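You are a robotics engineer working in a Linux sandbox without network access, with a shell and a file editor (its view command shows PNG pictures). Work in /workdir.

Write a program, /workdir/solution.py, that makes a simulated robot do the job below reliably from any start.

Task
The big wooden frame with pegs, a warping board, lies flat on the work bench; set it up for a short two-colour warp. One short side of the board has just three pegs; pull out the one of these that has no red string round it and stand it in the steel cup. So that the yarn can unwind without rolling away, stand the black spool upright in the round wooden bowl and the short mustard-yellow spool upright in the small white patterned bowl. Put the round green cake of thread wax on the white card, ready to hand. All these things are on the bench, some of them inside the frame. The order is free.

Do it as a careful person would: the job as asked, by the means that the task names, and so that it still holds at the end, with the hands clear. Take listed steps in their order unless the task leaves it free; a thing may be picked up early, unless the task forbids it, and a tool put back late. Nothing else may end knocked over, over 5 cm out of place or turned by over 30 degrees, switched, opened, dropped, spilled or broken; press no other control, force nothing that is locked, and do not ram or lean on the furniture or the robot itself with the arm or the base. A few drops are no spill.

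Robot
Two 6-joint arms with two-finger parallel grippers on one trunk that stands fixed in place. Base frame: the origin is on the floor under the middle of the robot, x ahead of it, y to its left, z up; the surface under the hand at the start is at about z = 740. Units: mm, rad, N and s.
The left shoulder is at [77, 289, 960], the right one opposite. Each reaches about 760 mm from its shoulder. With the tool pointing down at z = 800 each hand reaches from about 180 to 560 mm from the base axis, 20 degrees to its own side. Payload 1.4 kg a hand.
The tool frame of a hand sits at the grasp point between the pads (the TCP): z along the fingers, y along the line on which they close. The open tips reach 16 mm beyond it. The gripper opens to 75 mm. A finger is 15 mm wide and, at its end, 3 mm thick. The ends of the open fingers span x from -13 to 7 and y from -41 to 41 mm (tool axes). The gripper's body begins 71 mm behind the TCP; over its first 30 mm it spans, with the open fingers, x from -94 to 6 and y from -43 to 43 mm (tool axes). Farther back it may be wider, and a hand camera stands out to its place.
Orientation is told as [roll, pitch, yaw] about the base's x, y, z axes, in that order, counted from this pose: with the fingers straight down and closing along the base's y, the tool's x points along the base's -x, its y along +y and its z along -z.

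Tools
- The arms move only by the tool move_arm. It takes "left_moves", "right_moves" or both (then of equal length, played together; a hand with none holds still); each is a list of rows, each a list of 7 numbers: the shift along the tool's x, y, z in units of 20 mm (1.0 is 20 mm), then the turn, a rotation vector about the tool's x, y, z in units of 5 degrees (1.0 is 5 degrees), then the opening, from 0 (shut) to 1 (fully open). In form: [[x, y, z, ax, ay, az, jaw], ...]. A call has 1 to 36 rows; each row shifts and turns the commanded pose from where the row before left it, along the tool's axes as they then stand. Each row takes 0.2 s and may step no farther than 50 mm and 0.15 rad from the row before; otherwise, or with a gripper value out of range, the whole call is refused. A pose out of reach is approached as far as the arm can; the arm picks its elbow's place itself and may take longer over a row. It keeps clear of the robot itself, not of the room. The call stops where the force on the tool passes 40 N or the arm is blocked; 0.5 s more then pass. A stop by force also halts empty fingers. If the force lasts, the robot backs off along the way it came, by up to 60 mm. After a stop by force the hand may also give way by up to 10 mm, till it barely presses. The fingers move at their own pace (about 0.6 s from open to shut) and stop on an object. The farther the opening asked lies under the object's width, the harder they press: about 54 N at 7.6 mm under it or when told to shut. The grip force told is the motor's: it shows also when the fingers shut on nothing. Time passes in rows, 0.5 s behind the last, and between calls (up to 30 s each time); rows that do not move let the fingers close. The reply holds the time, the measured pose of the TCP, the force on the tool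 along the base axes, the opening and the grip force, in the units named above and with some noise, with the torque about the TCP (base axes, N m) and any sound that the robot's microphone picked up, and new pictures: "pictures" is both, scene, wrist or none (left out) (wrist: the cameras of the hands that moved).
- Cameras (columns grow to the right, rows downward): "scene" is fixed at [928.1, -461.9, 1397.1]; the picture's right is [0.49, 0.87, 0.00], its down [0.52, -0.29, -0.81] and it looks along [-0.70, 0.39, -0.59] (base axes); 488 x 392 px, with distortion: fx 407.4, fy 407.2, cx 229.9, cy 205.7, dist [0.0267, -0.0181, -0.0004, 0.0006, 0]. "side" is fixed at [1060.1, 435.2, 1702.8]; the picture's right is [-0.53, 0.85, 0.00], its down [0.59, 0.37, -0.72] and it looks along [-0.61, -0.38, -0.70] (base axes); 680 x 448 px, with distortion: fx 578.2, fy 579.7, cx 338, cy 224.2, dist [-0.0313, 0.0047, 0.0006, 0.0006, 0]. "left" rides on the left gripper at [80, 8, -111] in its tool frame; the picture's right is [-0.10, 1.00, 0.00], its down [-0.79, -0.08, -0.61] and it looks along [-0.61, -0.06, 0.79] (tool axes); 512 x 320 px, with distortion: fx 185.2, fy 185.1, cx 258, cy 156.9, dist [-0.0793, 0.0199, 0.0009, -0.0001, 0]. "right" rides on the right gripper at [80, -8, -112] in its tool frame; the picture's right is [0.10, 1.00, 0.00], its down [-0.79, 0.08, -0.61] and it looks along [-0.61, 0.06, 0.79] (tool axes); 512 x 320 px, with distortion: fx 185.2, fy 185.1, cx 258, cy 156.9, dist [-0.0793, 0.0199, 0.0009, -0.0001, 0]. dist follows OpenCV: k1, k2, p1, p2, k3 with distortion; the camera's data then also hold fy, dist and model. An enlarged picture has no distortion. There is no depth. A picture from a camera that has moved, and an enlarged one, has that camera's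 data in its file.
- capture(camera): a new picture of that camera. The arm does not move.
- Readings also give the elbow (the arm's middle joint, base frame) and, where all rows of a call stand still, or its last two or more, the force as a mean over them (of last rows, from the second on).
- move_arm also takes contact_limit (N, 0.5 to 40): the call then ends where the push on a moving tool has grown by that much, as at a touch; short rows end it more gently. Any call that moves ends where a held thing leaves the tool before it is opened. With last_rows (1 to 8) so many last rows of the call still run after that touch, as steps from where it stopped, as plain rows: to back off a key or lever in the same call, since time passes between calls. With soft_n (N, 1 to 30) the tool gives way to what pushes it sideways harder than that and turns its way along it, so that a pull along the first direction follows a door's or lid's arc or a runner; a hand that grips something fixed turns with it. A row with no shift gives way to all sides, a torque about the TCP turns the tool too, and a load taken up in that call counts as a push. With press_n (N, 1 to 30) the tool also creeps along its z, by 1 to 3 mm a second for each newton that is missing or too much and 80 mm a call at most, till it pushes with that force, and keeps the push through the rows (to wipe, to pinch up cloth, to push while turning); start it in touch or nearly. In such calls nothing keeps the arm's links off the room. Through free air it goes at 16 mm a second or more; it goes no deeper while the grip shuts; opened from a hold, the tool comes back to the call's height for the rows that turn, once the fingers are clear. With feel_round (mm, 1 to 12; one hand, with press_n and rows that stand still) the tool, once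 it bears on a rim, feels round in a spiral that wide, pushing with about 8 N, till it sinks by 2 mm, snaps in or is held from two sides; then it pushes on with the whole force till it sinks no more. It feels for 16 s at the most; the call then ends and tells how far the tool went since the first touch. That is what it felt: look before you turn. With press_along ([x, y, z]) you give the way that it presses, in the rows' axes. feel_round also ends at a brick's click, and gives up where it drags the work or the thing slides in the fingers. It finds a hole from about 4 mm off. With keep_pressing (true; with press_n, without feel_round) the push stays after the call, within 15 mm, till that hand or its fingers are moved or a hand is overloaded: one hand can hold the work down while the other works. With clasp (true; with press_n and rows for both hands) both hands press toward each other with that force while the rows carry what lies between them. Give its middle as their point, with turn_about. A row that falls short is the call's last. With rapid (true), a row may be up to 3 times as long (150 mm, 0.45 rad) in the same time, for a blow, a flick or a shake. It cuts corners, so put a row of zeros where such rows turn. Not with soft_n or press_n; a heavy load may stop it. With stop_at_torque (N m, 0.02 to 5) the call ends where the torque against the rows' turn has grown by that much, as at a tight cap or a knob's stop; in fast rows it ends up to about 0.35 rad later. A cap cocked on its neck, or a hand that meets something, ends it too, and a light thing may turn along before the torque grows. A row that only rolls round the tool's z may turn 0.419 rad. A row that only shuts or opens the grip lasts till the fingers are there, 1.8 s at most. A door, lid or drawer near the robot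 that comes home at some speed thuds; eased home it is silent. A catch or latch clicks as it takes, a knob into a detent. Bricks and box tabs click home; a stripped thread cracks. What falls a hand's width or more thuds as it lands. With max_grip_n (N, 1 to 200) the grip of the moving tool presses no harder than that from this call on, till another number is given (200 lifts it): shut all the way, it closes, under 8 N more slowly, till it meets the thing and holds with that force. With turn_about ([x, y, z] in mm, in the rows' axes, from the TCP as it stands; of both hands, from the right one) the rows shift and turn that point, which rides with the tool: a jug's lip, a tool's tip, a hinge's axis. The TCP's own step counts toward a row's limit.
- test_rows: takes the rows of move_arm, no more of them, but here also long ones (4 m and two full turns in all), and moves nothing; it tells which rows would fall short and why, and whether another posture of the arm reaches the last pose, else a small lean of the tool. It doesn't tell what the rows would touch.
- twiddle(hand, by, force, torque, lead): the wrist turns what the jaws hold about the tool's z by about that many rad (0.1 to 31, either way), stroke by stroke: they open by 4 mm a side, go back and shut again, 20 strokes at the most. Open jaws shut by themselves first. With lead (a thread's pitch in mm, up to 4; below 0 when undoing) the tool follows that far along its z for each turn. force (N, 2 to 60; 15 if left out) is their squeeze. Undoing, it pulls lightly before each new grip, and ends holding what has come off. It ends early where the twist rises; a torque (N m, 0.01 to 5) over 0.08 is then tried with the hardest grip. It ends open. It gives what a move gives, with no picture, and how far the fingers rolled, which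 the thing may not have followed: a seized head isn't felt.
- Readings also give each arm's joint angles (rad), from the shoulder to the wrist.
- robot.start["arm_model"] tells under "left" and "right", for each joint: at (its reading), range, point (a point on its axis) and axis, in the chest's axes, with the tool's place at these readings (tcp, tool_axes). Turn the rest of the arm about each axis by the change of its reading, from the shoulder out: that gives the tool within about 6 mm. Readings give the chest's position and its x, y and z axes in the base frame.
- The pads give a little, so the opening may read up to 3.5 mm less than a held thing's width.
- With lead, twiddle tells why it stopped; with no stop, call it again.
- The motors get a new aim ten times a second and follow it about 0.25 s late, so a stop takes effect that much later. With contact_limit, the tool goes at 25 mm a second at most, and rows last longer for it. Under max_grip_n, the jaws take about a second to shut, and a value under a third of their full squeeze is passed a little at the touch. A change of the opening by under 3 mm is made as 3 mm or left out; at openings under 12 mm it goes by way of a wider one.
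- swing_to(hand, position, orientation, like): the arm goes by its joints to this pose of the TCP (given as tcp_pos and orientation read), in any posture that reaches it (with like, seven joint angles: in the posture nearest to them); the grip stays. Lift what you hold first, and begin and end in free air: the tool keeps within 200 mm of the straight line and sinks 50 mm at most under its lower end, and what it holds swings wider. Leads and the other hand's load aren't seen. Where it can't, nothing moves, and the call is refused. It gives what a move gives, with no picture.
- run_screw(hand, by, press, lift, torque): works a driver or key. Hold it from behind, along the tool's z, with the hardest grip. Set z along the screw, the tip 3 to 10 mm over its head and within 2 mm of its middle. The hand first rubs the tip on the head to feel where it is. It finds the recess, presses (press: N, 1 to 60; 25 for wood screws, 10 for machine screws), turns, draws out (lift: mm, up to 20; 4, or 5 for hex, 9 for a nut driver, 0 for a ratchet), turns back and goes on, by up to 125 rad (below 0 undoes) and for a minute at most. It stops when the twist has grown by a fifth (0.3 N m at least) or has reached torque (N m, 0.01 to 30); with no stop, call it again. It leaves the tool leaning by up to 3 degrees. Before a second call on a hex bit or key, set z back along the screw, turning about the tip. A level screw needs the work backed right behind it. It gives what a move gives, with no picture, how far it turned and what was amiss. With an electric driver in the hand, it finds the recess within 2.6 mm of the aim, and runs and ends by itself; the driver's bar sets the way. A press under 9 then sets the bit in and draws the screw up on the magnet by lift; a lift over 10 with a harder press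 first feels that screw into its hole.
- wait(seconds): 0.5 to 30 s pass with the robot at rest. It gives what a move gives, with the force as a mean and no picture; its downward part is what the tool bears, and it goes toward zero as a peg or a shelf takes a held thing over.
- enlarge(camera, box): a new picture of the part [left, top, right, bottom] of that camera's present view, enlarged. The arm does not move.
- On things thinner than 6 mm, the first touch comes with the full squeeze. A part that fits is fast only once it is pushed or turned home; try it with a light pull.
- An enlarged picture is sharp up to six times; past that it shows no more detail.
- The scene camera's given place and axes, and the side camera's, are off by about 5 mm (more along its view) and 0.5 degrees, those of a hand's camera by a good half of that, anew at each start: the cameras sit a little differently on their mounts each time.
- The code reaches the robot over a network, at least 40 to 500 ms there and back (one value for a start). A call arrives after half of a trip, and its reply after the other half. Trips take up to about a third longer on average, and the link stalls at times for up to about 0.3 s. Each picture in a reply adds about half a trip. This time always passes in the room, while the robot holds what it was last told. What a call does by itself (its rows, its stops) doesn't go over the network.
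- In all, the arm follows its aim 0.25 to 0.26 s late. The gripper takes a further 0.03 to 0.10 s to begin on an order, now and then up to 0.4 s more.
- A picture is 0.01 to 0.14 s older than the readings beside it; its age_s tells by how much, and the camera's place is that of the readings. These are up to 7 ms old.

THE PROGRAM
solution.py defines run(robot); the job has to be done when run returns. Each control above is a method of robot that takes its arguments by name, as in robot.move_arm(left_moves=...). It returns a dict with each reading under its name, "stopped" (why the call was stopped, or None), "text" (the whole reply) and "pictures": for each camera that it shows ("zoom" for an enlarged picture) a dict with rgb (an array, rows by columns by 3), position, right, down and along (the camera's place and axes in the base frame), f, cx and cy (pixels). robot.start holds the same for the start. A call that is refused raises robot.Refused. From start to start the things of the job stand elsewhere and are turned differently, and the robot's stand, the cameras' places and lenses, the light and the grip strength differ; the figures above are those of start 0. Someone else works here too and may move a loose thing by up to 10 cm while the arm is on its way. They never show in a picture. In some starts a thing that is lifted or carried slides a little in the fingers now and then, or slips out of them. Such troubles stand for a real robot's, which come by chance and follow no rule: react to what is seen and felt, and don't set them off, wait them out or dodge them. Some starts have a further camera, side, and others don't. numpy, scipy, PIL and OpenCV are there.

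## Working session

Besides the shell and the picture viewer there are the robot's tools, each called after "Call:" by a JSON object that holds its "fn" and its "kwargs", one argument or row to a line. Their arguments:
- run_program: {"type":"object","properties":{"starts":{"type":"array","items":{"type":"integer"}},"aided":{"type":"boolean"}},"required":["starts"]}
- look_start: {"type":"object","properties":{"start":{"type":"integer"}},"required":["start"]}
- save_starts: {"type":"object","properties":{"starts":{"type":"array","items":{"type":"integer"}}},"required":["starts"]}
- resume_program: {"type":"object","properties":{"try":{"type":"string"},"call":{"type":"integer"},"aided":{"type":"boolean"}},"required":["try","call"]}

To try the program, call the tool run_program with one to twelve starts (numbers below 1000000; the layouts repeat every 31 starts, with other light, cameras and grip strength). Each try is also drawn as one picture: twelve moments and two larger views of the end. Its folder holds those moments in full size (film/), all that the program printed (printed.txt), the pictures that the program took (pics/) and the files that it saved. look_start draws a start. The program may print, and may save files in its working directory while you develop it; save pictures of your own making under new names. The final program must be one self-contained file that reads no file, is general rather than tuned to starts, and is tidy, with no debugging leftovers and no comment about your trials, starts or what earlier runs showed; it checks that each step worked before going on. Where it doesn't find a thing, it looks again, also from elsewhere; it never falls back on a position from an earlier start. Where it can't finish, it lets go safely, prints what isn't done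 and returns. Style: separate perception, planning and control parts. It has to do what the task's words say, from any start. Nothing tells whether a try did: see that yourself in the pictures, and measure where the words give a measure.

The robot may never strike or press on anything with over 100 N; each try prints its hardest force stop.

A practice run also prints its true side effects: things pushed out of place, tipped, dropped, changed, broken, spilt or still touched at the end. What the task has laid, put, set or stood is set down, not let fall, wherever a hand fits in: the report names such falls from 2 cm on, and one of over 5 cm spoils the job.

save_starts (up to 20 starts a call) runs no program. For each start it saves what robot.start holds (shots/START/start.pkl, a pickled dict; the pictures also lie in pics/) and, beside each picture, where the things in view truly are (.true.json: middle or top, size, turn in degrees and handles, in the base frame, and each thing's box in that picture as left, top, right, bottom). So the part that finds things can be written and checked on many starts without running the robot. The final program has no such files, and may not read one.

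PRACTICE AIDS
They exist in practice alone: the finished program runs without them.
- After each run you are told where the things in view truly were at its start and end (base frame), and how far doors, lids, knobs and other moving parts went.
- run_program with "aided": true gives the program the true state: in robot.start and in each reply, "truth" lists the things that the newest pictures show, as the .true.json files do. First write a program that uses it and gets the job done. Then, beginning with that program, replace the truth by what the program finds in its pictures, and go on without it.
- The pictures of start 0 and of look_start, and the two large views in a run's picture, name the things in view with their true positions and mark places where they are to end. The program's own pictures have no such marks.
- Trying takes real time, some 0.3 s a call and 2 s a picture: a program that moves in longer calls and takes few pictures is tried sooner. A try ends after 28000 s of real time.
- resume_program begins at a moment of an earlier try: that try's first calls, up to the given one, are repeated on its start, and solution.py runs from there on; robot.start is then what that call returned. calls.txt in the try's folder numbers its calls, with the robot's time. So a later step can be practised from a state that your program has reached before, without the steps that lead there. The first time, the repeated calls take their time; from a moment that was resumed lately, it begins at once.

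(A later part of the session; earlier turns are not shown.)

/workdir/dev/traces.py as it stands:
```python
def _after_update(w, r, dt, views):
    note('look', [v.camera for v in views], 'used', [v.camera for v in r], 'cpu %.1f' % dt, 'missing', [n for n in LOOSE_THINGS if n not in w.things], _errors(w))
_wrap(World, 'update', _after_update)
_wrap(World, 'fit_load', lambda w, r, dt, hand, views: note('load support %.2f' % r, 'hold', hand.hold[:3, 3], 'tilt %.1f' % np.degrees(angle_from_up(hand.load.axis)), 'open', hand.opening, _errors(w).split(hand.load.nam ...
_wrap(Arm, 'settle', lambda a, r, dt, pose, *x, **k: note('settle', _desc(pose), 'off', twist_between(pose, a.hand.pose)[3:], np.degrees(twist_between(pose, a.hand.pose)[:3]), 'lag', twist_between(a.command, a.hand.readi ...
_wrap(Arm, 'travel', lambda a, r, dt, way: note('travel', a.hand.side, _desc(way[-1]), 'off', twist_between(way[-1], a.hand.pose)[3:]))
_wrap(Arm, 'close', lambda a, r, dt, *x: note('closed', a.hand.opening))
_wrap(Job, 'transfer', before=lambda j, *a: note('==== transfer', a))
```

```bash
cd /workdir; ls; wc -l parts/*.py; cat dev/build.sh; cat parts/0_head.py parts/1_models.py
```

```text
dev
parts
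pics
runs
shots
solution.py
start0
viz
  125 parts/0_head.py
  293 parts/1_models.py
  236 parts/2_view.py
  350 parts/3_world.py
  151 parts/4_plan.py
  218 parts/5_control.py
 1373 total
cat /workdir/parts/[0-9]_*.py > /workdir/dev/prog.py
if [ "$1" = final ]; then cp /workdir/dev/prog.py /workdir/solution.py
else python - <<'P'
h=open('/workdir/dev/hooks.py').read().replace("exec(open('/workdir/dev/traces.py').read())",open('/workdir/dev/traces.py').read())
open('/workdir/dev/devsol.py','w').write(open('/workdir/dev/prog.py').read()+h)
P
[ "$1" = dev ] && cp /workdir/dev/devsol.py /workdir/solution.py
fi
true
"""Set up a warping board: idle peg into the cup, spools into their bowls, wax onto the card.

Perception fits shape models to the pictures; the wooden frame serves as the landmark that tells
where each camera, and so each hand, truly is.  Planning picks an arm, a grasp and a way that are
in reach and clear of everything known.  Control moves in short legs, looks after each one and
checks every step.  Units are mm, rad and N; poses are 4x4 matrices in the base frame.
"""
import itertools
from collections import namedtuple

import cv2
import numpy as np
from scipy.spatial.transform import Rotation

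BENCH_Z = 740.0
UP = np.array([0.0, 0.0, 1.0])
FLAT = 1 - UP
SIDES = ("left", "right")
FULL_OPENING = 75.0


# ======================================================================================
# Geometry
# ======================================================================================

def length(v):
    return np.linalg.norm(v, axis=-1)


def unit(v):
    return v / np.maximum(length(v), 1e-9)[..., None]


def dot(a, b):
    return np.sum(a * b, axis=-1)


def spin(vector):
    return Rotation.from_rotvec(vector).as_matrix()


def frame(rotation=np.eye(3), origin=(0, 0, 0)):
    pose = np.eye(4)
    pose[:3, :3], pose[:3, 3] = rotation, origin
    return pose


def inverse(pose):
    return frame(pose[:3, :3].T, -pose[:3, :3].T @ pose[:3, 3])


def to_world(pose, points):
    """Points given in the pose's axes, in the base frame; a stack of poses gives a stack of results."""
    origin = pose[:3, 3] if pose.ndim == 2 else pose[..., None, :3, 3]
    return np.asarray(points) @ np.swapaxes(pose[..., :3, :3], -1, -2) + origin


def to_local(pose, points):
    return (np.asarray(points) - pose[:3, 3]) @ pose[:3, :3]


def shifted(pose, shift):
    return frame(pose[:3, :3], pose[:3, 3] + shift)


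def twisted(pose, twist, pivot=None):
    """The pose turned by twist[:3] about the pivot (its own origin by default), shifted by twist[3:].

    Stacks of poses or of twists give a stack.
    """
    pivot = pose[..., :3, 3] if pivot is None else pivot
    move = np.zeros(twist.shape[:-1] + (4, 4)) + np.eye(4)
    move[..., :3, :3] = spin(twist[..., :3].reshape(-1, 3)).reshape(twist.shape[:-1] + (3, 3))
    move[..., :3, 3] = pivot - dot(move[..., :3, :3], pivot[..., None, :]) + twist[..., 3:]
    return move @ pose


def twist_between(start, end):
    turn = Rotation.from_matrix(end[:3, :3] @ start[:3, :3].T).as_rotvec()
    return np.concatenate([turn, end[:3, 3] - start[:3, 3]])


def between(start, end, shares):
    """The poses at these shares of the straight way from start to end."""
    return twisted(start, np.outer(shares, twist_between(start, end)))


def sampled(way, count):
    """That many poses on each leg of the way."""
    return np.vstack([between(a, b, np.linspace(0, 1, count)) for a, b in zip(way, way[1:])])


def tool_axes(roll, pitch, yaw):
    return Rotation.from_euler("xyz", [roll, pitch, yaw]).as_matrix() @ np.diag([-1.0, 1.0, -1.0])


def angle_from_up(direction):
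    return np.arccos(np.clip(direction[2], -1, 1))


def grid(*axes):
    return np.stack(np.meshgrid(*axes, indexing="ij"), -1).reshape(-1, len(axes)).astype(float)


def ring(radius, height, count=24):
    angles = np.arange(count) * 2 * np.pi / count
    return np.column_stack([radius * np.cos(angles), radius * np.sin(angles), np.full(count, height)])


def slack(turn, shift, axes=np.eye(3)):
    """Standard deviations of a pose about and along these axes, as the factor of a covariance."""
    return np.kron(np.eye(2), axes) * np.concatenate([np.broadcast_to(turn, 3), np.broadcast_to(shift, 3)])


def across(direction):
    """Two unit vectors square to the direction(s) and to each other."""
    first = unit(np.cross(direction, [0.31, 0.95, 0.04]))
    return first, np.cross(direction, first)


def box_distance(beyond):
    """Signed distance from a box, given how far the point lies beyond it along each axis."""
    return length(np.maximum(beyond, 0)) + np.minimum(beyond.max(-1), 0)


# ======================================================================================
# Models of the things and of the robot
# ======================================================================================

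# Mean and spread of (log R/G, log B/G, log G), counted from the colour of the bench top.
COLOURS = {
    "beech": ((0.27, -0.25, -0.40), (0.07, 0.17, 0.50)),
    "hole": ((0.08, 0.10, -1.70), (0.25, 0.30, 0.50)),
    "mustard": ((0.11, -0.68, -0.75), (0.07, 0.18, 0.45)),
    "black": ((-0.15, 0.34, -2.10), (0.13, 0.15, 0.50)),
    "green": ((-0.43, -0.18, -0.25), (0.09, 0.13, 0.50)),
    "white": ((-0.17, 0.30, 0.25), (0.06, 0.08, 0.45)),
    "walnut": ((0.18, -0.05, -1.05), (0.07, 0.14, 0.25)),
    "steel": ((-0.04, -0.02, -0.65), (0.06, 0.09, 0.35)),
}

Outline = namedtuple("Outline", "colour points tangents outward")


def silhouette(colour, vertices, eye, count=64):
    """Evenly spaced points on the outline of a convex solid as it is seen from the eye."""
    middle = vertices.mean(0)
    sight = unit(middle - eye)
    rays = vertices - eye
    flat = rays @ np.column_stack(across(sight)) / np.maximum(rays @ sight, 5)[:, None]
    order = cv2.convexHull((1000 * flat).astype(np.float32), returnPoints=False).ravel()
    order = np.append(order, order[0])
    run = np.append(0, np.cumsum(length(np.diff(flat[order], axis=0))))
    at = (np.arange(count) + 0.5) * run[-1] / count
    piece = np.searchsorted(run, at) - 1
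    start, end = vertices[order[piece]], vertices[order[piece + 1]]
    points = start + (end - start) * ((at - run[piece]) / np.diff(run)[piece])[:, None]
    return Outline(colour, points, unit(end - start), unit(points - middle))


class Shape:
    """A convex solid with its origin under its middle; a vessel also has a floor and a mouth."""

    def __init__(self, colour, layers, floor=None, mouth_colour=None):
        self.colour, self.floor, self.mouth_colour = colour, floor, mouth_colour
        self.vertices = layers.reshape(-1, 3)
        self.height = self.vertices[:, 2].max()
        self.radius = length(self.vertices[:, :2]).max()
        self.mouth = layers[-1] * [0.945, 0.945, 1]
        self.pieces = [self.vertices]
        if floor:
            self.pieces = [np.roll(layers, -i, axis=1)[:, :4:3].reshape(-1, 3) for i in range(0, 36, 3)]


def turned(*profile):
    """The rings of a solid of revolution, from (radius, height) pairs."""
    return np.array([ring(radius, height, 36) for radius, height in profile])


SHAPES = {
    "peg": Shape("beech", turned((7.4, 0), (7.4, 174), (6.2, 176))),
    "cup": Shape("steel", turned((30, 0), (32.3, 5), (35, 115)), floor=4, mouth_colour="black"),
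    "black spool": Shape("black", turned((15.5, 0), (20.3, 6), (22.2, 18), (22.2, 96), (20.4, 106), (13, 113))),
    "mustard spool": Shape("mustard", turned((18, 0), (22.8, 5), (24.4, 15), (23.3, 60), (21.6, 70), (11, 77))),
    "wooden bowl": Shape("walnut", turned((29, 0), (45.6, 16), (54.8, 36), (59.6, 59)), floor=7),
    "white bowl": Shape("white", turned((24, 0), (37.5, 10), (45, 28), (50, 56)), floor=4),
    "wax": Shape("green", turned((16, 0), (18.6, 2), (18.5, 13), (14.5, 16))),
    "card": Shape("white", grid([-38, 38], [-63.5, 63.5], [0.3])[None]),
}
SHAPES["fixed peg"] = SHAPES["peg"]

GOALS = {"wax": "card", "black spool": "wooden bowl", "mustard spool": "white bowl", "peg": "cup"}

STANDING = slack(0, [1, 1, 0])
LYING = slack([0, 0, 0.02], [1, 1, 0])
LEANING = slack([0.015, 0.015, 0], [1, 1, 0.5])
IN_HOLE = slack(0, [0, 0, 1])


class Body:
    """A thing of known shape at an estimated pose, with the ways in which its support lets it move."""

    def __init__(self, name, pose, freedom=STANDING):
        self.name, self.pose, self.freedom, self.shape = name, pose, freedom, SHAPES[name]

    @property
    def foot(self):
        return self.pose[:3, 3]

    @property
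    def axis(self):
        return self.pose[:3, 2]

    @property
    def middle(self):
        return self.foot + self.axis * self.shape.height / 2

    pivot = middle

    @property
    def floor(self):
        """The middle of the face on which something stands that is put in or on the thing."""
        return self.foot + self.axis * (self.shape.floor or self.shape.height)

    def pieces(self):
        return [to_world(self.pose, piece) for piece in self.shape.pieces]

    def outlines(self, eye):
        found = [silhouette(self.shape.colour, to_world(self.pose, self.shape.vertices), eye)]
        mouth = to_world(self.pose, self.shape.mouth)
        if self.shape.mouth_colour and unit(eye - mouth[0]) @ self.axis > 0.15:
            found.append(silhouette(self.shape.mouth_colour, mouth, eye))
        return found

    def spheres(self):
        """Spheres (x, y, z, radius) in the thing's own axes that fill it."""
        height, radius = self.shape.height, self.shape.radius
        if height < 2 * radius:
            return np.column_stack([ring(radius - height / 2, height / 2, 6), np.full(6, height / 2)])
        return grid([0], [0], np.linspace(radius, height - radius, int(height / radius / 1.5) + 1), [radius])

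    def distance(self, points):
        """Signed distance of the points from the thing, taken as a cylinder or, if a vessel, as a tube."""
        local = to_local(self.pose, points)
        half = self.shape.height / 2
        outside = length(local[..., :2]) - self.shape.radius
        if self.shape.floor:
            outside = np.maximum(outside, -4 - outside)
        return box_distance(np.stack([outside, np.abs(local[..., 2] - half) - half], -1))


# The frame, in its own axes: the origin is the first hole on top of the three-peg side, x runs
# along that side and y toward the other short side.  A rail is given by two opposite corners.
RAILS = np.array([
    [[-86, -20.2, -40], [494, 21, 0]],
    [[-86, 860, -40], [494, 901.5, 0]],
    [[-53.4, -42, -39.7], [-13.2, 923, 2]],
    [[430.6, -42, -38.7], [470.8, 923, 2]],
])
PEG_HOLES = grid(69.0 * np.arange(7), [0.4], [0])
OTHER_HOLES = grid([-33.3], 56.4 + 173.6 * np.arange(3), [2])
HOLE_RADIUS, HOLE_DEPTH = 7.3, 31.5
FRAME_AT_REST = frame(spin([-0.0240, -0.0107, 0]), [0, 0, BENCH_Z + 65.3])


class Board:
    """The wooden frame: four rails with holes."""

    name = "frame"

    def __init__(self, pose):
        self.pose = pose

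    @property
    def pivot(self):
        return self.pose[:3, 3]

    def pieces(self):
        for low, high in RAILS:
            step = np.where(high - low > 100, (high - low) / 16, 0)
            for i in range(16):
                yield to_world(self.pose, grid(*zip(low + i * step, high - (15 - i) * step)))

    def outlines(self, eye):
        eye, axes = to_local(self.pose, eye), np.eye(3)
        parts = {"beech": [], "hole": []}
        for low, high in RAILS:
            along = int(np.argmax(high - low))
            sideways, middle, half = axes[1 - along], (low + high) / 2, (high - low) / 2
            for out, up in itertools.product((sideways, -sideways), (UP, -UP)):
                corner = middle + (out + up) * (half - 0.4)
                if ((eye - corner) @ out > 0) != ((eye - corner) @ up > 0):
                    points = corner + np.outer(np.arange(80 - half[along], half[along] - 80, 9), axes[along])
                    parts["beech"].append(np.broadcast_arrays(points, axes[along], out + up))
        spokes = ring(1, 0, 10)
        for hole in np.vstack([PEG_HOLES, OTHER_HOLES]):
            if unit(eye - hole)[2] > 0.3:
                parts["hole"].append((hole + HOLE_RADIUS * spokes - 0.5 * UP, np.cross(UP, spokes), spokes))
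        merged = {colour: np.concatenate(found, axis=1) @ self.pose[:3, :3].T
                  for colour, found in parts.items() if found}
        return [Outline(colour, points + self.pivot, *rest) for colour, (points, *rest) in merged.items()]

    def probes(self, eye):
        """Points that should look like the rails (weight 1) and points just beside them (weight -1)."""
        points = []
        for low, high in RAILS:
            along = np.eye(3)[np.argmax(high - low)]
            middles = (low + high) / 2 + np.outer(np.linspace(-0.38, 0.38, 24), along * (high - low))
            beside = unit(np.cross(along, middles - to_local(self.pose, eye)))
            half_width = 20 * np.abs(beside).sum(axis=1, keepdims=True)
            points.append(np.stack([middles + k * half_width * beside for k in (-1.5, -0.6, 0.6, 1.5)], 1))
        points = np.vstack(points).reshape(-1, 3)
        return to_world(self.pose, points), np.tile([-1, 1, 1, -1], len(points) // 4)

    def peg_pose(self, hole):
        return self.pose @ frame(origin=PEG_HOLES[hole] - HOLE_DEPTH * UP)

    def distance(self, points):
        local = to_local(self.pose, points)[..., None, :]
        return box_distance(np.maximum(RAILS[:, 0] - local, local - RAILS[:, 1])).min(-1)


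def finger_vertices(opening, sign):
    """Corners of one wedge-shaped finger in the tool's axes."""
    tip = grid([-13, 7], sign * (opening / 2 + np.array([0, 3.5])), [16])
    root = grid([-94, 7], sign * (opening / 2 + np.array([0, 27])), [-71])
    return np.vstack([tip, root])


def finger_spheres(opening):
    """Spheres (x, y, z, radius) in the tool's axes that fill the fingers."""
    wedge = [(14, (-10, 4), 2), (2, (-14, 3), 3.5), (-14, (-24, -10, 2), 5.5),
             (-40, (-48, -24, -2), 9), (-66, (-84, -58, -32, -6), 13.5)]
    return np.array([(x, sign * (opening / 2 + radius), z, radius)
                     for z, xs, radius in wedge for x in xs for sign in (-1, 1)])


PALM_BOX = grid([-94, 6], [-64, 64], [-68, -135])
HAND_SPHERES = np.vstack([
    grid([-80, -44, -8], [-32, 0, 32], [-87], [16]),
    grid([-44], [0], [-115, -150, -190], [32]), [(-100, 0, -166, 42), (-44, 0, -240, 48)],
    grid([0, 20, 40, 60], [0], [-122], [10]), [(86, 0, -119, 24)],
])
TRUNK = np.array([[-200, -430, 0], [120, 430, 950]])

Posture = namedtuple("Posture", "angles points twists")


class Linkage:
    """An arm's kinematics: a turning base, three parallel joints and a wrist with two joints."""

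    ELBOW_RANGE = (0.55, 2.72)
    SOFTNESS = np.array([1, 1, 1, 2, 8, 8])

    def __init__(self, start, side):
        model = start["arm_model"][side]
        chest = frame(np.transpose(start["chest axes"]), start["chest position"])
        moving = np.diff(model["range"])[:, 0] > 0
        points = to_world(chest, np.array(model["point"])[moving])
        axes = unit(np.array(model["axis"])[moving] @ chest[:3, :3].T)
        tool = chest @ frame(Rotation.from_matrix(np.transpose(model["tool_axes"])).as_matrix(), model["tcp"])
        wrist = points[5] + axes[5] * ((points[4] - points[5]) @ axes[5])
        self.wrist = to_local(tool, wrist)
        self.base = points[0] * FLAT + points[1] * UP
        self.links = length(np.diff([self.base, *points[1:4], wrist], axis=0))
        own = self.posture(tool)
        signs = np.sign(dot(own.twists[:, :3], axes))
        travel = np.array(model["range"])[moving]
        travel[2] = self.ELBOW_RANGE
        travel -= np.array(model["at"])[moving, None]
        self.limits = np.sort(own.angles[:, None] + signs[:, None] * travel, axis=1)

    def posture(self, poses):
        """The joints' angles and places, and the twist that each gives the tool, at a pose or a stack of them."""
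        offset, upper, fore, last = self.links
        pointing, wrist = poses[..., :3, 2], poses[..., :3, :3] @ self.wrist + poses[..., :3, 3]
        radial = unit((wrist - self.base) * FLAT)
        normal = np.cross(UP, radial)
        link = unit(pointing - normal * dot(pointing, normal)[..., None])
        swivel = np.cross(link, normal)
        shoulder, knuckle = self.base + offset * radial, wrist - last * link
        span = knuckle - shoulder
        bend = np.arccos(np.clip((dot(span, span) - upper ** 2 - fore ** 2) / (2 * upper * fore), -1, 1))
        lean = (np.arctan2(dot(span, radial), span[..., 2])
                - np.arctan2(fore * np.sin(bend), upper + fore * np.cos(bend)))
        elbow = shoulder + upper * (np.sin(lean)[..., None] * radial + np.cos(lean)[..., None] * UP)
        angles = [np.arctan2(radial[..., 1], radial[..., 0]), lean, bend,
                  np.arctan2(dot(link, radial), link[..., 2]) % (2 * np.pi) - lean - bend,
                  np.arcsin(np.clip(dot(np.cross(link, pointing), swivel), -1, 1)),
                  np.arctan2(dot(swivel, poses[..., :3, 1]), -dot(swivel, poses[..., :3, 0]))]
        points = np.stack(np.broadcast_arrays(self.base, shoulder, elbow, knuckle, wrist, wrist), -2)
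        axes = np.stack(np.broadcast_arrays(UP, normal, normal, normal, swivel, pointing), -2)
        twists = np.concatenate([axes, np.cross(axes, poses[..., None, :3, 3] - points)], -1)
        return Posture(np.stack(angles, -1), points, twists)

    def stray(self, pose, direction):
        """The twist off its line that the soft arm makes for each mm that a force bends it in this direction."""
        twists = self.posture(pose).twists
        bend = (self.SOFTNESS * (twists[:, 3:] @ direction)) @ twists
        return bend / (bend[3:] @ direction) - np.append(np.zeros(3), direction)

    def margin(self, poses):
        """How far the most strained joint is from its limit; below 0 the pose is out of reach."""
        angles = self.posture(poses).angles
        return np.minimum(angles - self.limits[:, 0], self.limits[:, 1] - angles).min(-1)

    def spheres(self, pose):
        """Spheres that fill the upper arm and the forearm."""
        joints = self.posture(pose).points
        points = np.vstack([np.linspace(joints[1], joints[2], 7), np.linspace(joints[2], joints[3], 7)])
        return np.column_stack([points, np.full(len(points), 48.0)])


def placed(poses, spheres):
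    """Spheres that are given in the axes of the pose (or of each of a stack), in the base frame."""
    centres = to_world(poses, spheres[:, :3])
    return np.concatenate([centres, np.broadcast_to(spheres[:, 3:], centres.shape[:-1] + (1,))], -1)
```

```bash
cd /workdir; cat parts/2_view.py
```

```text
# ======================================================================================
# Perception: single pictures
# ======================================================================================

Edges = namedtuple("Edges", "points offsets quality gradients")
USUAL_BENCH_TINT = np.array([0.27, -0.42, 4.7])


def camera_pose(picture):
    axes = np.column_stack([picture["right"], picture["down"], picture["along"]])
    return frame(Rotation.from_matrix(axes).as_matrix(), picture["position"])


class View:
    """A picture with its lens, the camera's estimated pose and a map of what hides what."""

    def __init__(self, picture, pose, bench_tint):
        self.pose, self.bench_tint = pose, bench_tint
        self.pivot = self.eye
        self.focal = np.array([picture["f"], picture.get("fy", picture["f"])])
        self.centre = np.array([picture["cx"], picture["cy"]]) - 0.5
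        self.distortion = np.array(picture.get("dist", np.zeros(5)))
        self.rgb = cv2.GaussianBlur(np.asarray(picture["rgb"], np.float32), (0, 0), 0.7)
        self.size = np.array(self.rgb.shape[1::-1])
        red, green, blue = np.moveaxis(np.log(self.rgb + 6), -1, 0)
        self.tint = np.dstack([red - green, blue - green, green])
        self._likeness = {}
        self.map_solids([], [])

    @property
    def eye(self):
        return self.pose[:3, 3]

    def project(self, points):
        """Pixels of the points, and whether they lie in the picture."""
        local = to_local(self.pose, points)
        flat = local[..., :2] / np.maximum(local[..., 2:], 1e-3)
        x, y = flat[..., 0], flat[..., 1]
        k1, k2, p1, p2 = self.distortion[:4]
        r2 = np.minimum(x * x + y * y, 4)
        skew = np.stack([2 * p1 * x * y + p2 * (r2 + 2 * x * x), p1 * (r2 + 2 * y * y) + 2 * p2 * x * y], -1)
        pixels = flat * (1 + r2 * (k1 + k2 * r2))[..., None] + skew * (r2 < 4)[..., None]
        pixels = pixels * self.focal + self.centre
        inside = (local[..., 2] > 15) & (r2 < 3.5) & ((pixels > 2) & (pixels < self.size - 3)).all(-1)
        return pixels, inside

    def scale(self, point):
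        """Pixels per mm at the point."""
        return self.focal[0] / length(point - self.eye)

    @staticmethod
    def sample(image, pixels, method=cv2.INTER_LINEAR):
        count, width = pixels.size // 2, 1024
        places = np.zeros((count // width + 1, width, 2), np.float32)
        places.reshape(-1, 2)[:count] = np.clip(pixels.reshape(-1, 2), -9, 9999)
        values = cv2.remap(image, places, None, method, borderMode=cv2.BORDER_REPLICATE)
        return values.reshape((-1,) + image.shape[2:])[:count].reshape(pixels.shape[:-1] + image.shape[2:])

    def map_solids(self, pieces, spheres):
        """Draws convex pieces, given as (name, vertices), and spheres into a map of depths and names."""
        self.names = {name: i + 1 for i, name in enumerate({name for name, _ in pieces})}
        shapes = []
        for name, vertices in pieces:
            ahead = vertices[to_local(self.pose, vertices)[:, 2] > 15]
            if len(ahead) > 2:
                pixels = np.clip(self.project(ahead)[0], -3000, 3000)
                shapes.append((length(ahead - self.eye).min(), self.names[name], pixels))
        for *centre, radius in spheres:
            depth = to_local(self.pose, centre)[2]
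            if depth > 1.5 * radius:
                pixels = self.project(centre)[0] + ring(self.focal[0] * radius / depth, 0, 12)[:, :2]
                shapes.append((length(centre - self.eye) - radius, -1, np.clip(pixels, -3000, 3000)))
        self.solids = np.zeros(self.rgb.shape[:2] + (2,), np.float32) + np.float32([1e5, 0])
        for depth, label, pixels in sorted(shapes, key=lambda shape: -shape[0]):
            hull = cv2.convexHull(np.round(pixels).astype(np.int32))
            cv2.fillConvexPoly(self.solids, hull, (depth, label))
            cv2.polylines(self.solids, [hull], True, (depth, label), 4)

    def visible(self, points, name=None):
        """Pixels of the points, and whether they are in sight; a solid does not hide its own points."""
        pixels, inside = self.project(points)
        depth, label = np.moveaxis(self.sample(self.solids, pixels, cv2.INTER_NEAREST), -1, 0)
        return pixels, inside & ((depth > length(points - self.eye)) | (label == self.names.get(name, 0)))

    def balance(self):
        """Takes the bench's colour in this picture as the reference for all other colours."""
        pixels, seen = self.visible(grid(np.arange(230, 700, 6), np.arange(-520, 520, 6), [BENCH_Z]))
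        tints, expected = self.sample(self.tint, pixels[seen]), self.bench_tint
        for width in (0.08, 0.06, 0.05, 0.04, 0.04):
            weights = np.exp(-0.5 * (((tints - self.bench_tint) / [width, 1.5 * width, 0.45]) ** 2).sum(1))
            self.bench_tint = (weights @ tints + 20 * expected) / (weights.sum() + 20)
        self._likeness = {}

    def likeness(self, colour):
        """For each pixel, from 0 to 1, how well it matches the named colour."""
        if colour not in self._likeness:
            mean, spread = COLOURS[colour]
            off = (self.tint - np.float32(self.bench_tint + mean)) / np.float32(spread)
            self._likeness[colour] = 1 / (1 + (dot(off, off) / 6) ** 2)
        return self._likeness[colour]

    def edges(self, outline, name, reach):
        """Looks across the outline, up to reach pixels, for the border of the outline's colour."""
        pixels, seen = self.visible(outline.points, name)
        points, pixels = outline.points[seen], pixels[seen]
        if not len(points):
            return Edges(points, np.zeros(0), np.zeros(0), points)
        slopes = (self.project(points[:, None] + 0.1 * np.eye(3))[0] - pixels[:, None]) / 0.1
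        along = unit(np.einsum("ni,nij->nj", outline.tangents[seen], slopes))
        normals = along[:, ::-1] * [1, -1]
        normals *= np.sign(np.einsum("ni,nij,nj->n", outline.outward[seen], slopes, normals))[:, None]

        steps = np.arange(-np.ceil(reach) - 3, np.ceil(reach) + 3.1, 0.5)
        strips = (pixels[:, None, None] + steps[:, None, None] * normals[:, None, None]
                  + np.array([-1, 0, 1])[:, None] * along[:, None, None])
        rgb = self.sample(self.rgb, strips).mean(2)
        like = self.sample(self.likeness(outline.colour), strips).mean(2)
        change = (rgb[:, 5:-3] - rgb[:, 3:-5]) / ((rgb[:, 8:] + rgb[:, :-8]) / 2 + 10)
        red, green, blue = np.moveaxis(change, -1, 0)
        strength = np.sqrt(9 * (red - green) ** 2 + 4 * (blue - green) ** 2 + green ** 2)
        fitting = np.clip(like[:, :-8] - like[:, 8:], 0, 1) + 0.15 * like[:, :-8] + 0.05
        steps = steps[5:-5]
        before, peak, after = strength[:, :-2], strength[:, 1:-1], strength[:, 2:]
        quality = ((peak >= before) & (peak > after)) * np.minimum(peak / 0.15, 1) * fitting[:, 1:-1]
        best = np.arange(len(points)), np.argmax(quality * np.exp(-0.85 * (steps / reach) ** 2), 1)
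        bend = np.minimum(before[best] - 2 * peak[best] + after[best], -1e-9)
        offsets = steps[best[1]] + np.clip(0.25 * (before[best] - after[best]) / bend, -0.5, 0.5)
        return Edges(points, offsets, np.minimum(quality[best], 1), np.einsum("nij,nj->ni", slopes, normals))


def refine(views, bodies, free, reaches):
    """Moves the free cameras and bodies till the bodies' outlines lie on the edges in the pictures.

    free maps a view or a body to the factor of its pose's prior covariance; the edges are sought
    within each of the reaches in turn.  Returns the covariance that is left for each free pose.
    """
    first = {item: (item.pose, item.pivot.copy()) for item in free}
    slots = {item: slice(6 * i, 6 * i + 6) for i, item in enumerate(free)}
    state, information = np.zeros(6 * len(free)), np.eye(6 * len(free))
    for reach in reaches:
        rows, offsets, quality, noise = [], [], [], []
        for view, body in itertools.product(views, bodies):
            for outline in body.outlines(view.eye) if view in free or body in free else ():
                edges = view.edges(outline, body.name, reach)
                row = np.zeros((len(edges.offsets), len(state)))
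                for item, sign in ((body, 1), (view, -1)):
                    if item in free:
                        lever = np.cross(edges.points - first[item][1], edges.gradients)
                        row[:, slots[item]] = sign * np.hstack([lever, edges.gradients]) @ free[item]
                rows.append(row)
                offsets.append(edges.offsets)
                quality.append(edges.quality)
                noise.append(np.hypot(max(0.5, reach / 3), 0.5 * length(edges.gradients)))
        rows, offsets, quality, noise = map(np.concatenate, (rows, offsets, quality, noise))
        step = np.zeros(len(state))
        for _ in range(4):
            weights = 0.3 * quality / (noise ** 2 + (offsets - rows @ step) ** 2)
            information = rows.T @ (rows * weights[:, None]) + np.eye(len(state))
            step = np.linalg.solve(information, rows.T @ (weights * offsets) - state)
        state += step
        for item, (pose, pivot) in first.items():
            item.pose = twisted(pose, free[item] @ state[slots[item]], pivot)
    left = np.linalg.inv(information)
    return {item: free[item] @ left[slot, slot] @ free[item].T for item, slot in slots.items()}


def edge_support(view, body):
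    """The share of the body's outline that is in sight, and how well the picture bears that part out."""
    outlines = body.outlines(view.eye)
    _, offsets, quality, gradients = map(np.concatenate, zip(*(view.edges(o, body.name, 3) for o in outlines)))
    close = np.abs(offsets) < np.hypot(1.2, 1.2 * length(gradients))
    share = len(quality) / sum(len(outline.points) for outline in outlines)
    return share, float(np.sum(np.minimum(2.5 * quality, 1) * close) / max(len(quality), 1))


def colour_support(view, body, shifts):
    """For the body moved by each of the shifts: the share in sight, and how much its colour stands out."""
    shape = body.shape
    vertices = to_world(body.pose, shape.mouth if shape.mouth_colour else shape.vertices)
    middles = vertices.mean(0) + shifts
    vertices = (vertices - vertices.mean(0))[::3 if len(vertices) > 12 else 1]
    first, second = across(unit(middles - view.eye))
    spokes = ring(1, 0, 12)
    outward = spokes[:, :1] * first[:, None] + spokes[:, 1:2] * second[:, None]
    rim = vertices[np.argmax(outward.astype(np.float32) @ vertices.T.astype(np.float32), -1)]
    between_corners = (rim + np.roll(rim, 1, axis=1)) / 2
    within = np.hstack([0.75 * rim[:, ::2], 0.75 * between_corners[:, 1::2], 0.35 * rim[:, ::2]])
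    around = np.hstack([rim + 9 * outward, between_corners + 9 * unit(outward + np.roll(outward, 1, axis=1))])
    means, shares = [], []
    for offsets in (within, around):
        pixels, seen = view.visible(middles[:, None] + offsets, body.name)
        like = view.sample(view.likeness(shape.mouth_colour or shape.colour), pixels)
        means.append(((like * seen).sum(1) + 0.3) / (seen.sum(1) + 1))
        shares.append(seen.mean(1))
    return np.minimum(*shares), means[0] - means[1]


def weight_of(view, point):
    """Pictures count the less the coarser they show the point."""
    return np.minimum(1.0, view.scale(point) / 0.45) ** 2


def evidence(views, body):
    """How many full sights of the body the pictures give, and how well they bear it out, from 0 to 1."""
    sights = support = 0.0
    for view in views:
        share, edges = edge_support(view, body)
        colour = colour_support(view, body, np.zeros((1, 3)))[1][0]
        weight = weight_of(view, body.middle) * share ** 2
        sights += weight
        support += weight * (edges + np.clip(colour / 0.6, 0, 1)) / 2
    return sights, support / max(sights, 1e-6)


def string_redness(view, peg):
    """How much redder than its bare wood the reddest band round the peg's lower part is; None if hidden."""
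    facing = unit(np.cross(np.cross(peg.axis, view.eye - peg.middle), peg.axis))
    spokes = spin(np.outer(np.linspace(-0.8, 0.8, 9), peg.axis)) @ facing
    heights = np.arange(HOLE_DEPTH + 4, HOLE_DEPTH + 60, 0.3)
    pixels, seen = view.visible(peg.foot + heights[:, None, None] * peg.axis + 8 * spokes, peg.name)
    if seen.mean() < 0.9:
        return None
    redness = view.sample(view.tint, pixels)[..., :2].sum(-1)
    return np.median(redness.max(0) - np.median(redness, axis=0))


def frame_contrast(view, board, moves):
    """How well the rails stand out in the picture if the frame is moved in each of these ways."""
    points, weights = board.probes(view.eye)
    like = cv2.GaussianBlur(view.likeness("beech"), (0, 0), 1.5) - 0.4
    scores = []
    for chunk in np.array_split(moves, len(moves) // 1000 + 1):
        pixels, seen = view.visible(to_world(chunk, points), board.name)
        scores.append((view.sample(like, pixels) * seen) @ weights / len(weights))
    return np.concatenate(scores)
```

```bash
cd /workdir; cat parts/3_world.py
```

```text
# ======================================================================================
# Perception: where the hands and the things truly are
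# ======================================================================================

class PoseError:
    """A Kalman filter that learns how a hand's true pose differs from its reading.

    Its state holds the joints' offsets, their sag, a fixed twist at the tool, another at the
    arm's base, and a remainder that fades as the arm moves on.
    """

    SPREAD = np.repeat([0.04, 0.008, 0.01, 3, 0.01, 10, 0.006, 1.5], [6, 3, 3, 3, 3, 3, 3, 3])
    FADING = np.repeat([0, 1 / 1.5], [21, 6])
    NOISE = slack(0.002, 0.5) ** 2

    def __init__(self, linkage):
        self.linkage = linkage
        self.state, self.covariance = np.zeros(len(self.SPREAD)), np.diag(self.SPREAD ** 2)
        self.angles = np.zeros(6)

    def _effects(self, readings):
        """For each entry of the state: the twist that it gives the tool, and the share of it that has not faded."""
        angles, points, joints = self.linkage.posture(readings)
        sag = joints[..., 1:4, :] * length((points[..., 4:5, :] - points[..., 1:4, :]) * FLAT)[..., None] / 300
        tool, base, remainder = np.zeros((3,) + joints.shape) + np.eye(6)
        tool[..., :3, :3] = tool[..., 3:, 3:] = np.swapaxes(readings[..., :3, :3], -1, -2)
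        base[..., :3, 3:] = np.cross(np.eye(3), readings[..., None, :3, 3] - self.linkage.base)
        kept = np.exp(-length(angles - self.angles)[..., None] * self.FADING)
        return np.swapaxes(np.concatenate([joints, sag, tool, base, remainder], -2), -1, -2), kept

    def _predict(self, reading):
        effects, kept = self._effects(reading)
        covariance = self.covariance * np.outer(kept, kept) + np.diag((1 - kept ** 2) * self.SPREAD ** 2)
        return effects, kept * self.state, covariance

    def twist(self, readings):
        effects, kept = self._effects(readings)
        return dot(effects, (kept * self.state)[..., None, :])

    def doubt(self, reading):
        """The covariance of the twist."""
        effects, _, covariance = self._predict(reading)
        return effects @ covariance @ effects.T + self.NOISE

    def true_pose(self, reading):
        return twisted(reading, self.twist(reading))

    def reading_for(self, pose):
        reading = pose
        for _ in range(3):
            reading = twisted(pose, -self.twist(reading))
        return reading

    def learn(self, reading, pose, doubt_left):
        """Takes in the true pose as fitted to a picture, with doubt() as that fit's prior."""
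        effects, state, covariance = self._predict(reading)
        doubt = self.doubt(reading)
        gain = covariance @ effects.T @ np.linalg.inv(doubt)
        self.state = state + gain @ (twist_between(reading, pose) - effects @ state)
        self.covariance = covariance - gain @ (doubt - doubt_left) @ gain.T
        self.angles = self.linkage.posture(reading).angles


class Hand:
    """What is known of a hand: its readings, its true pose and what it holds."""

    def __init__(self, start, side):
        self.side = side
        self.linkage = Linkage(start, side)
        self.error = PoseError(self.linkage)
        self.load = self.hold = None
        self.read(start)
        self.mount = inverse(self.reading) @ camera_pose(start["pictures"][side])

    def read(self, reply):
        self.reading = frame(tool_axes(*reply[self.side + "_orientation"]), reply[self.side + "_tcp_pos"])
        self.opening = reply[self.side + "_width"]
        self.place()

    def place(self, pose=None):
        """Sets the true pose of the hand and of its load; by default it is worked out from the reading."""
        self.pose = self.error.true_pose(self.reading) if pose is None else pose
        if self.load:
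            self.load.pose = self.pose @ self.hold

    def pieces(self):
        fingers = [finger_vertices(self.opening, sign) for sign in (-1, 1)]
        return [to_world(self.pose, piece) for piece in fingers + [PALM_BOX]]

    def spheres(self):
        return np.vstack([placed(self.pose, HAND_SPHERES), self.linkage.spheres(self.reading)])


LOOSE_THINGS = ("white bowl", "cup", "black spool", "mustard spool", "wax", "wooden bowl", "card")
BENCH_PLACES = grid(np.arange(170, 740, 8), np.arange(-560, 620, 8), [BENCH_Z])
FARTHEST_SHIFT = 140
SURE_SUPPORT, DOUBTFUL_SUPPORT, FAIR_SIGHT = 0.55, 0.4, 0.3


def peaks(scores, places, apart, count):
    """Indices of the best scores whose places lie that far apart."""
    scores, found = scores.copy(), []
    for _ in range(count):
        found.append(np.argmax(scores))
        scores[length(places - places[found[-1]]) < apart] = -np.inf
    return found


def fixed_camera_slack(view):
    return slack(0.007, [4, 4, 12], view.pose[:3, :3])


class World:
    """The frame, the things and the hands, kept up to date from pictures."""

    def __init__(self, start):
        self.hands = {side: Hand(start, side) for side in SIDES}
        self.cameras = {name: camera_pose(picture) for name, picture in start["pictures"].items()
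                        if name not in SIDES}
        self.tints = {}
        self.board = None
        self.pegs = []
        self.things = {}
        self.sought = list(LOOSE_THINGS)
        self.handled = set()
        self.in_sight = set()

    def landmarks(self):
        return [self.board] + self.pegs if self.board else []

    def solids(self):
        return self.landmarks() + list(self.things.values())

    def resting(self):
        """The things that no hand holds."""
        return [thing for thing in self.things.values() if all(thing is not h.load for h in self.hands.values())]

    def at_goal(self, name):
        """Whether the thing stands in or on its goal, as far as is known."""
        thing, goal = self.things.get(name), self.things.get(GOALS[name])
        if not goal or thing not in self.resting():
            return False
        lean, aside = (0.55, 30) if name == "peg" else (0.15, 20)
        return angle_from_up(thing.axis) < lean and length(thing.foot - goal.floor) < aside

    def view(self, camera, picture, enlarged=False):
        hand = self.hands.get(camera)
        view = View(picture, hand.pose @ hand.mount if hand else self.cameras[camera],
                    self.tints.get(camera, USUAL_BENCH_TINT))
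        view.camera, view.hand = camera, hand
        self.map_solids([view])
        if not enlarged:
            view.balance()
            self.tints.setdefault(camera, view.bench_tint)
        return view

    def map_solids(self, views):
        pieces = [(solid.name, piece) for solid in self.solids() for piece in solid.pieces()]
        pieces += [("hand", piece) for hand in self.hands.values() for piece in hand.pieces()]
        for view in views:
            view.map_solids(pieces, np.vstack([h.spheres() for h in self.hands.values() if h is not view.hand]))

    def survey(self, pictures):
        """Builds the world from a picture of every camera; returns their views, or None if the frame is not found."""
        views = [self.view(camera, picture) for camera, picture in pictures.items()]
        fixed = [view for view in views if not view.hand]
        self.board = self._find_frame(fixed)
        if not self.board:
            return None
        self.update(fixed)
        self.find_pegs(self.update(views))
        free = {thing: 4 * thing.freedom for thing in self.things.values()}
        free.update({view: fixed_camera_slack(view) for view in fixed})
        refine(fixed, self.solids(), free, (6, 5, 4, 3, 2))
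        self.cameras = {view.camera: view.pose for view in fixed}
        self.things = {}
        return self.update(views)

    def find_pegs(self, views):
        """Takes the three holes that look most like having a peg; tells whether that is beyond doubt."""
        pegs = [Body("fixed peg", self.board.peg_pose(hole)) for hole in range(len(PEG_HOLES))]
        supports = np.array([evidence(views, peg)[1] for peg in pegs])
        order = np.argsort(-supports)
        self.pegs = [pegs[hole] for hole in sorted(order[:3])]
        self.map_solids(views)
        return supports[order[2]] > supports[order[3]] + 0.15

    def take_as_idle(self, peg):
        self.pegs.remove(peg)
        self.things["peg"] = Body("peg", peg.pose, IN_HOLE)
        self.sought.append("peg")

    @staticmethod
    def _find_frame(views):
        board = Board(shifted(FRAME_AT_REST, [360, -150, 0]))
        for turns, xs, ys in ((np.arange(-0.28, 0.29, 0.035), np.arange(-156, 157, 12), np.arange(-204, 205, 12)),
                              (np.arange(-0.04, 0.05, 0.01), np.arange(-15, 16, 5), np.arange(-15, 16, 5))):
            moves = twisted(np.eye(4), grid([0], [0], turns, xs, ys, [0]), board.pivot)
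            scores = sum(frame_contrast(view, board, moves) for view in views)
            board.pose = moves[np.argmax(scores)] @ board.pose
        free = {view: fixed_camera_slack(view) for view in views}
        free[board] = slack([0, 0, 0.02], [8, 8, 0])
        refine(views, [board], free, (7, 6, 5, 4, 3, 2, 2))
        return board if max(edge_support(view, board)[1] for view in views) > DOUBTFUL_SUPPORT else None

    def follow_frame(self, views):
        """Fits the frame anew to pictures of the fixed cameras, in case it has shifted."""
        before = self.board.pose
        refine(views, [self.board], {self.board: slack([0.001, 0.001, 0.01], [5, 5, 1])}, (6, 4, 3, 2))
        for peg in self.pegs:
            peg.pose = self.board.pose @ inverse(before) @ peg.pose

    def update(self, views):
        """Takes in pictures of one moment: places the hands, then follows or finds the things.

        Returns the views whose cameras could be placed.
        """
        views = [view for view in views if not view.hand or self._register(view)]
        self.in_sight = set()
        self.map_solids(views)
        if views:
            for name in self.sought:
                self._follow(name, views)
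            self._fit_together(views)
        return views

    def fit_load(self, hand, views):
        """Finds how the load lies in the fingers now, where it may have slid or swung."""
        load, (_, closing, _, pads) = hand.load, hand.pose[:3].T
        about_pads = slack([0.01, 0.06, 0.01], [4, 1, 4], hand.pose[:3, :3])
        about_pads[3:] += np.cross(about_pads[:3].T, load.pivot - pads).T
        fits = []
        for swing, slide in grid([0, -0.13, 0.13], [0, 10]):
            trial = Body(load.name, twisted(load.pose, np.append(swing * closing, -slide * UP), pads))
            refine(views, [trial], {trial: about_pads}, (8, 5, 3, 2))
            fits.append((evidence(views, trial)[1] - 0.2 * abs(swing) - 0.002 * slide, trial.pose))
        support, pose = max(fits, key=lambda fit: fit[0])
        if support > DOUBTFUL_SUPPORT:
            load.pose, hand.hold = pose, inverse(hand.pose) @ pose
        return support

    def _register(self, view):
        """Fits a hand camera's pose to the frame and the things; tells whether they bear it out."""
        hand, marks = view.hand, self.landmarks() + self.resting()
        doubt = hand.error.doubt(hand.reading)
        view.pivot = hand.pose[:3, 3]

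        def fit(pose, prior, reaches):
            view.pose = pose
            refine([view], marks, {view: prior}, reaches)
            shares, supports = np.array([edge_support(view, mark) for mark in marks]).T
            shares[0] *= 8
            return shares @ supports / (shares.sum() + 0.3), view.pose

        first = view.pose
        support, pose = fit(first, np.linalg.cholesky(doubt), (7, 5, 3))
        if support < SURE_SUPPORT or np.trace(doubt[:3, :3]) > 0.04 ** 2:
            turns = np.radians(grid(*[np.arange(-9, 9.1, 1.5)] * 3))
            moves = twisted(np.eye(4), np.hstack([turns, 0 * turns]), view.pivot)
            view.pose = first
            scores = frame_contrast(view, self.board, moves) - dot(turns, turns)
            fits = [fit(inverse(moves[i]) @ first, slack(0.03, 6), (8, 6, 4, 3)) for i in peaks(scores, turns, 0.06, 6)]
            support, pose = max(fits + [(support, pose)], key=lambda result: result[0])
        if support < DOUBTFUL_SUPPORT:
            return False
        view.pose = pose
        hand.place(pose @ inverse(hand.mount))
        view.pivot = hand.pose[:3, 3]
        return True

    def _follow(self, name, views):
        """Keeps a thing where it was unless the pictures speak against that; else searches for it."""
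        known = self.things.get(name)
        if known:
            if known not in self.resting():
                return
            settled = Body(name, known.pose)
            refine(views, [settled], {settled: 5 * known.freedom}, (6, 4))
            sights, support = evidence(views, settled)
            if support > SURE_SUPPORT and sights > FAIR_SIGHT:
                known.pose = settled.pose
                self.in_sight.add(name)
            if support > SURE_SUPPORT or sights < FAIR_SIGHT:
                return
        found, best = self._search(name, views)
        if found and (not known or best > support + 0.15):
            self.things[name] = found
            self.in_sight.add(name)
        elif known and support < DOUBTFUL_SUPPORT / 2 and sights > 2 * FAIR_SIGHT:
            del self.things[name]
        else:
            return
        self.map_solids(views)

    def _ways_to_rest(self, name):
        """Yields models of the thing at the origin, each with the places where it may rest like that."""
        shape, known, goal = SHAPES[name], self.things.get(name), self.things.get(GOALS.get(name))
        places = BENCH_PLACES[self.board.distance(BENCH_PLACES + 40 * UP) > 0.5 * shape.radius]
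        if known:
            places = places[length((places - known.middle) * FLAT) < FARTHEST_SHIFT]
        sparse = places[(places[:, :2] % 16 < 8).all(1)]
        headings = spin(np.outer(np.arange(12) * np.pi / 6, UP))
        if name == "card":
            yield from ((Body(name, frame(turn), LYING), sparse) for turn in headings[:6])
        elif name != "peg":
            yield Body(name, np.eye(4)), places
        if name not in self.handled:
            return
        if shape.height > 2 * shape.radius:
            lying = frame(spin([0, np.pi / 2, 0]), [-shape.height / 2, 0, shape.radius])
            yield from ((Body(name, frame(turn) @ lying, LYING), places) for turn in headings)
        if name == "peg":
            feet = [self.board.peg_pose(hole)[:3, 3] + rise * UP for hole in range(7) for rise in (0, 10, 20)]
            free = [foot for foot in feet if min(length((foot - peg.foot) * FLAT) for peg in self.pegs) > 20]
            yield Body(name, frame(self.board.pose[:3, :3]), IN_HOLE), np.array(free)
        if goal:
            floor = goal.floor + grid(*[np.arange(-24, 25, 8)] * 2, [0])
            for lean, turns in ((0, headings[:1]), (0.2, headings), (0.4, headings)):
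                yield from ((Body(name, frame(turn @ spin([lean, 0, 0])), LEANING), floor) for turn in turns)

    def _search(self, name, views):
        """The resting pose that the pictures bear out best, and how well they do."""
        trials = []
        for model, places in self._ways_to_rest(name):
            shares, contrasts = np.array([colour_support(view, model, places) for view in views]).swapaxes(0, 1)
            weights = shares ** 2 * [weight_of(view, places) for view in views]
            scores = dot(weights.T, contrasts.T) / (weights.sum(0) + FAIR_SIGHT)
            trials += [(scores[i], Body(name, shifted(model.pose, places[i]), model.freedom))
                       for i in peaks(scores, places, 40, 3)]
        found, best = None, SURE_SUPPORT
        for _, body in sorted(trials, key=lambda trial: -trial[0])[:8 if name in self.handled else 4]:
            for reaches in ((8, 6, 4), (4, 3)):
                refine(views, [body], {body: 8 * body.freedom}, reaches)
            sights, support = evidence(views, body)
            if sights > FAIR_SIGHT and support > best:
                found, best = body, support
        return found, best

    def _fit_together(self, views):
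        """Fits the hand cameras and the things jointly, and learns the hands' errors from that."""
        things = [thing for thing in self.resting() if evidence(views, thing)[1] > DOUBTFUL_SUPPORT]
        free = {thing: 1.5 * thing.freedom for thing in things}
        free.update({view: np.linalg.cholesky(view.hand.error.doubt(view.hand.reading))
                     for view in views if view.hand})
        left = refine(views, self.landmarks() + things, free, (4, 3, 2)) if free else {}
        for view in views:
            if view.hand:
                view.hand.error.learn(view.hand.reading, view.pose @ inverse(view.hand.mount), left[view])
                view.hand.place()
```

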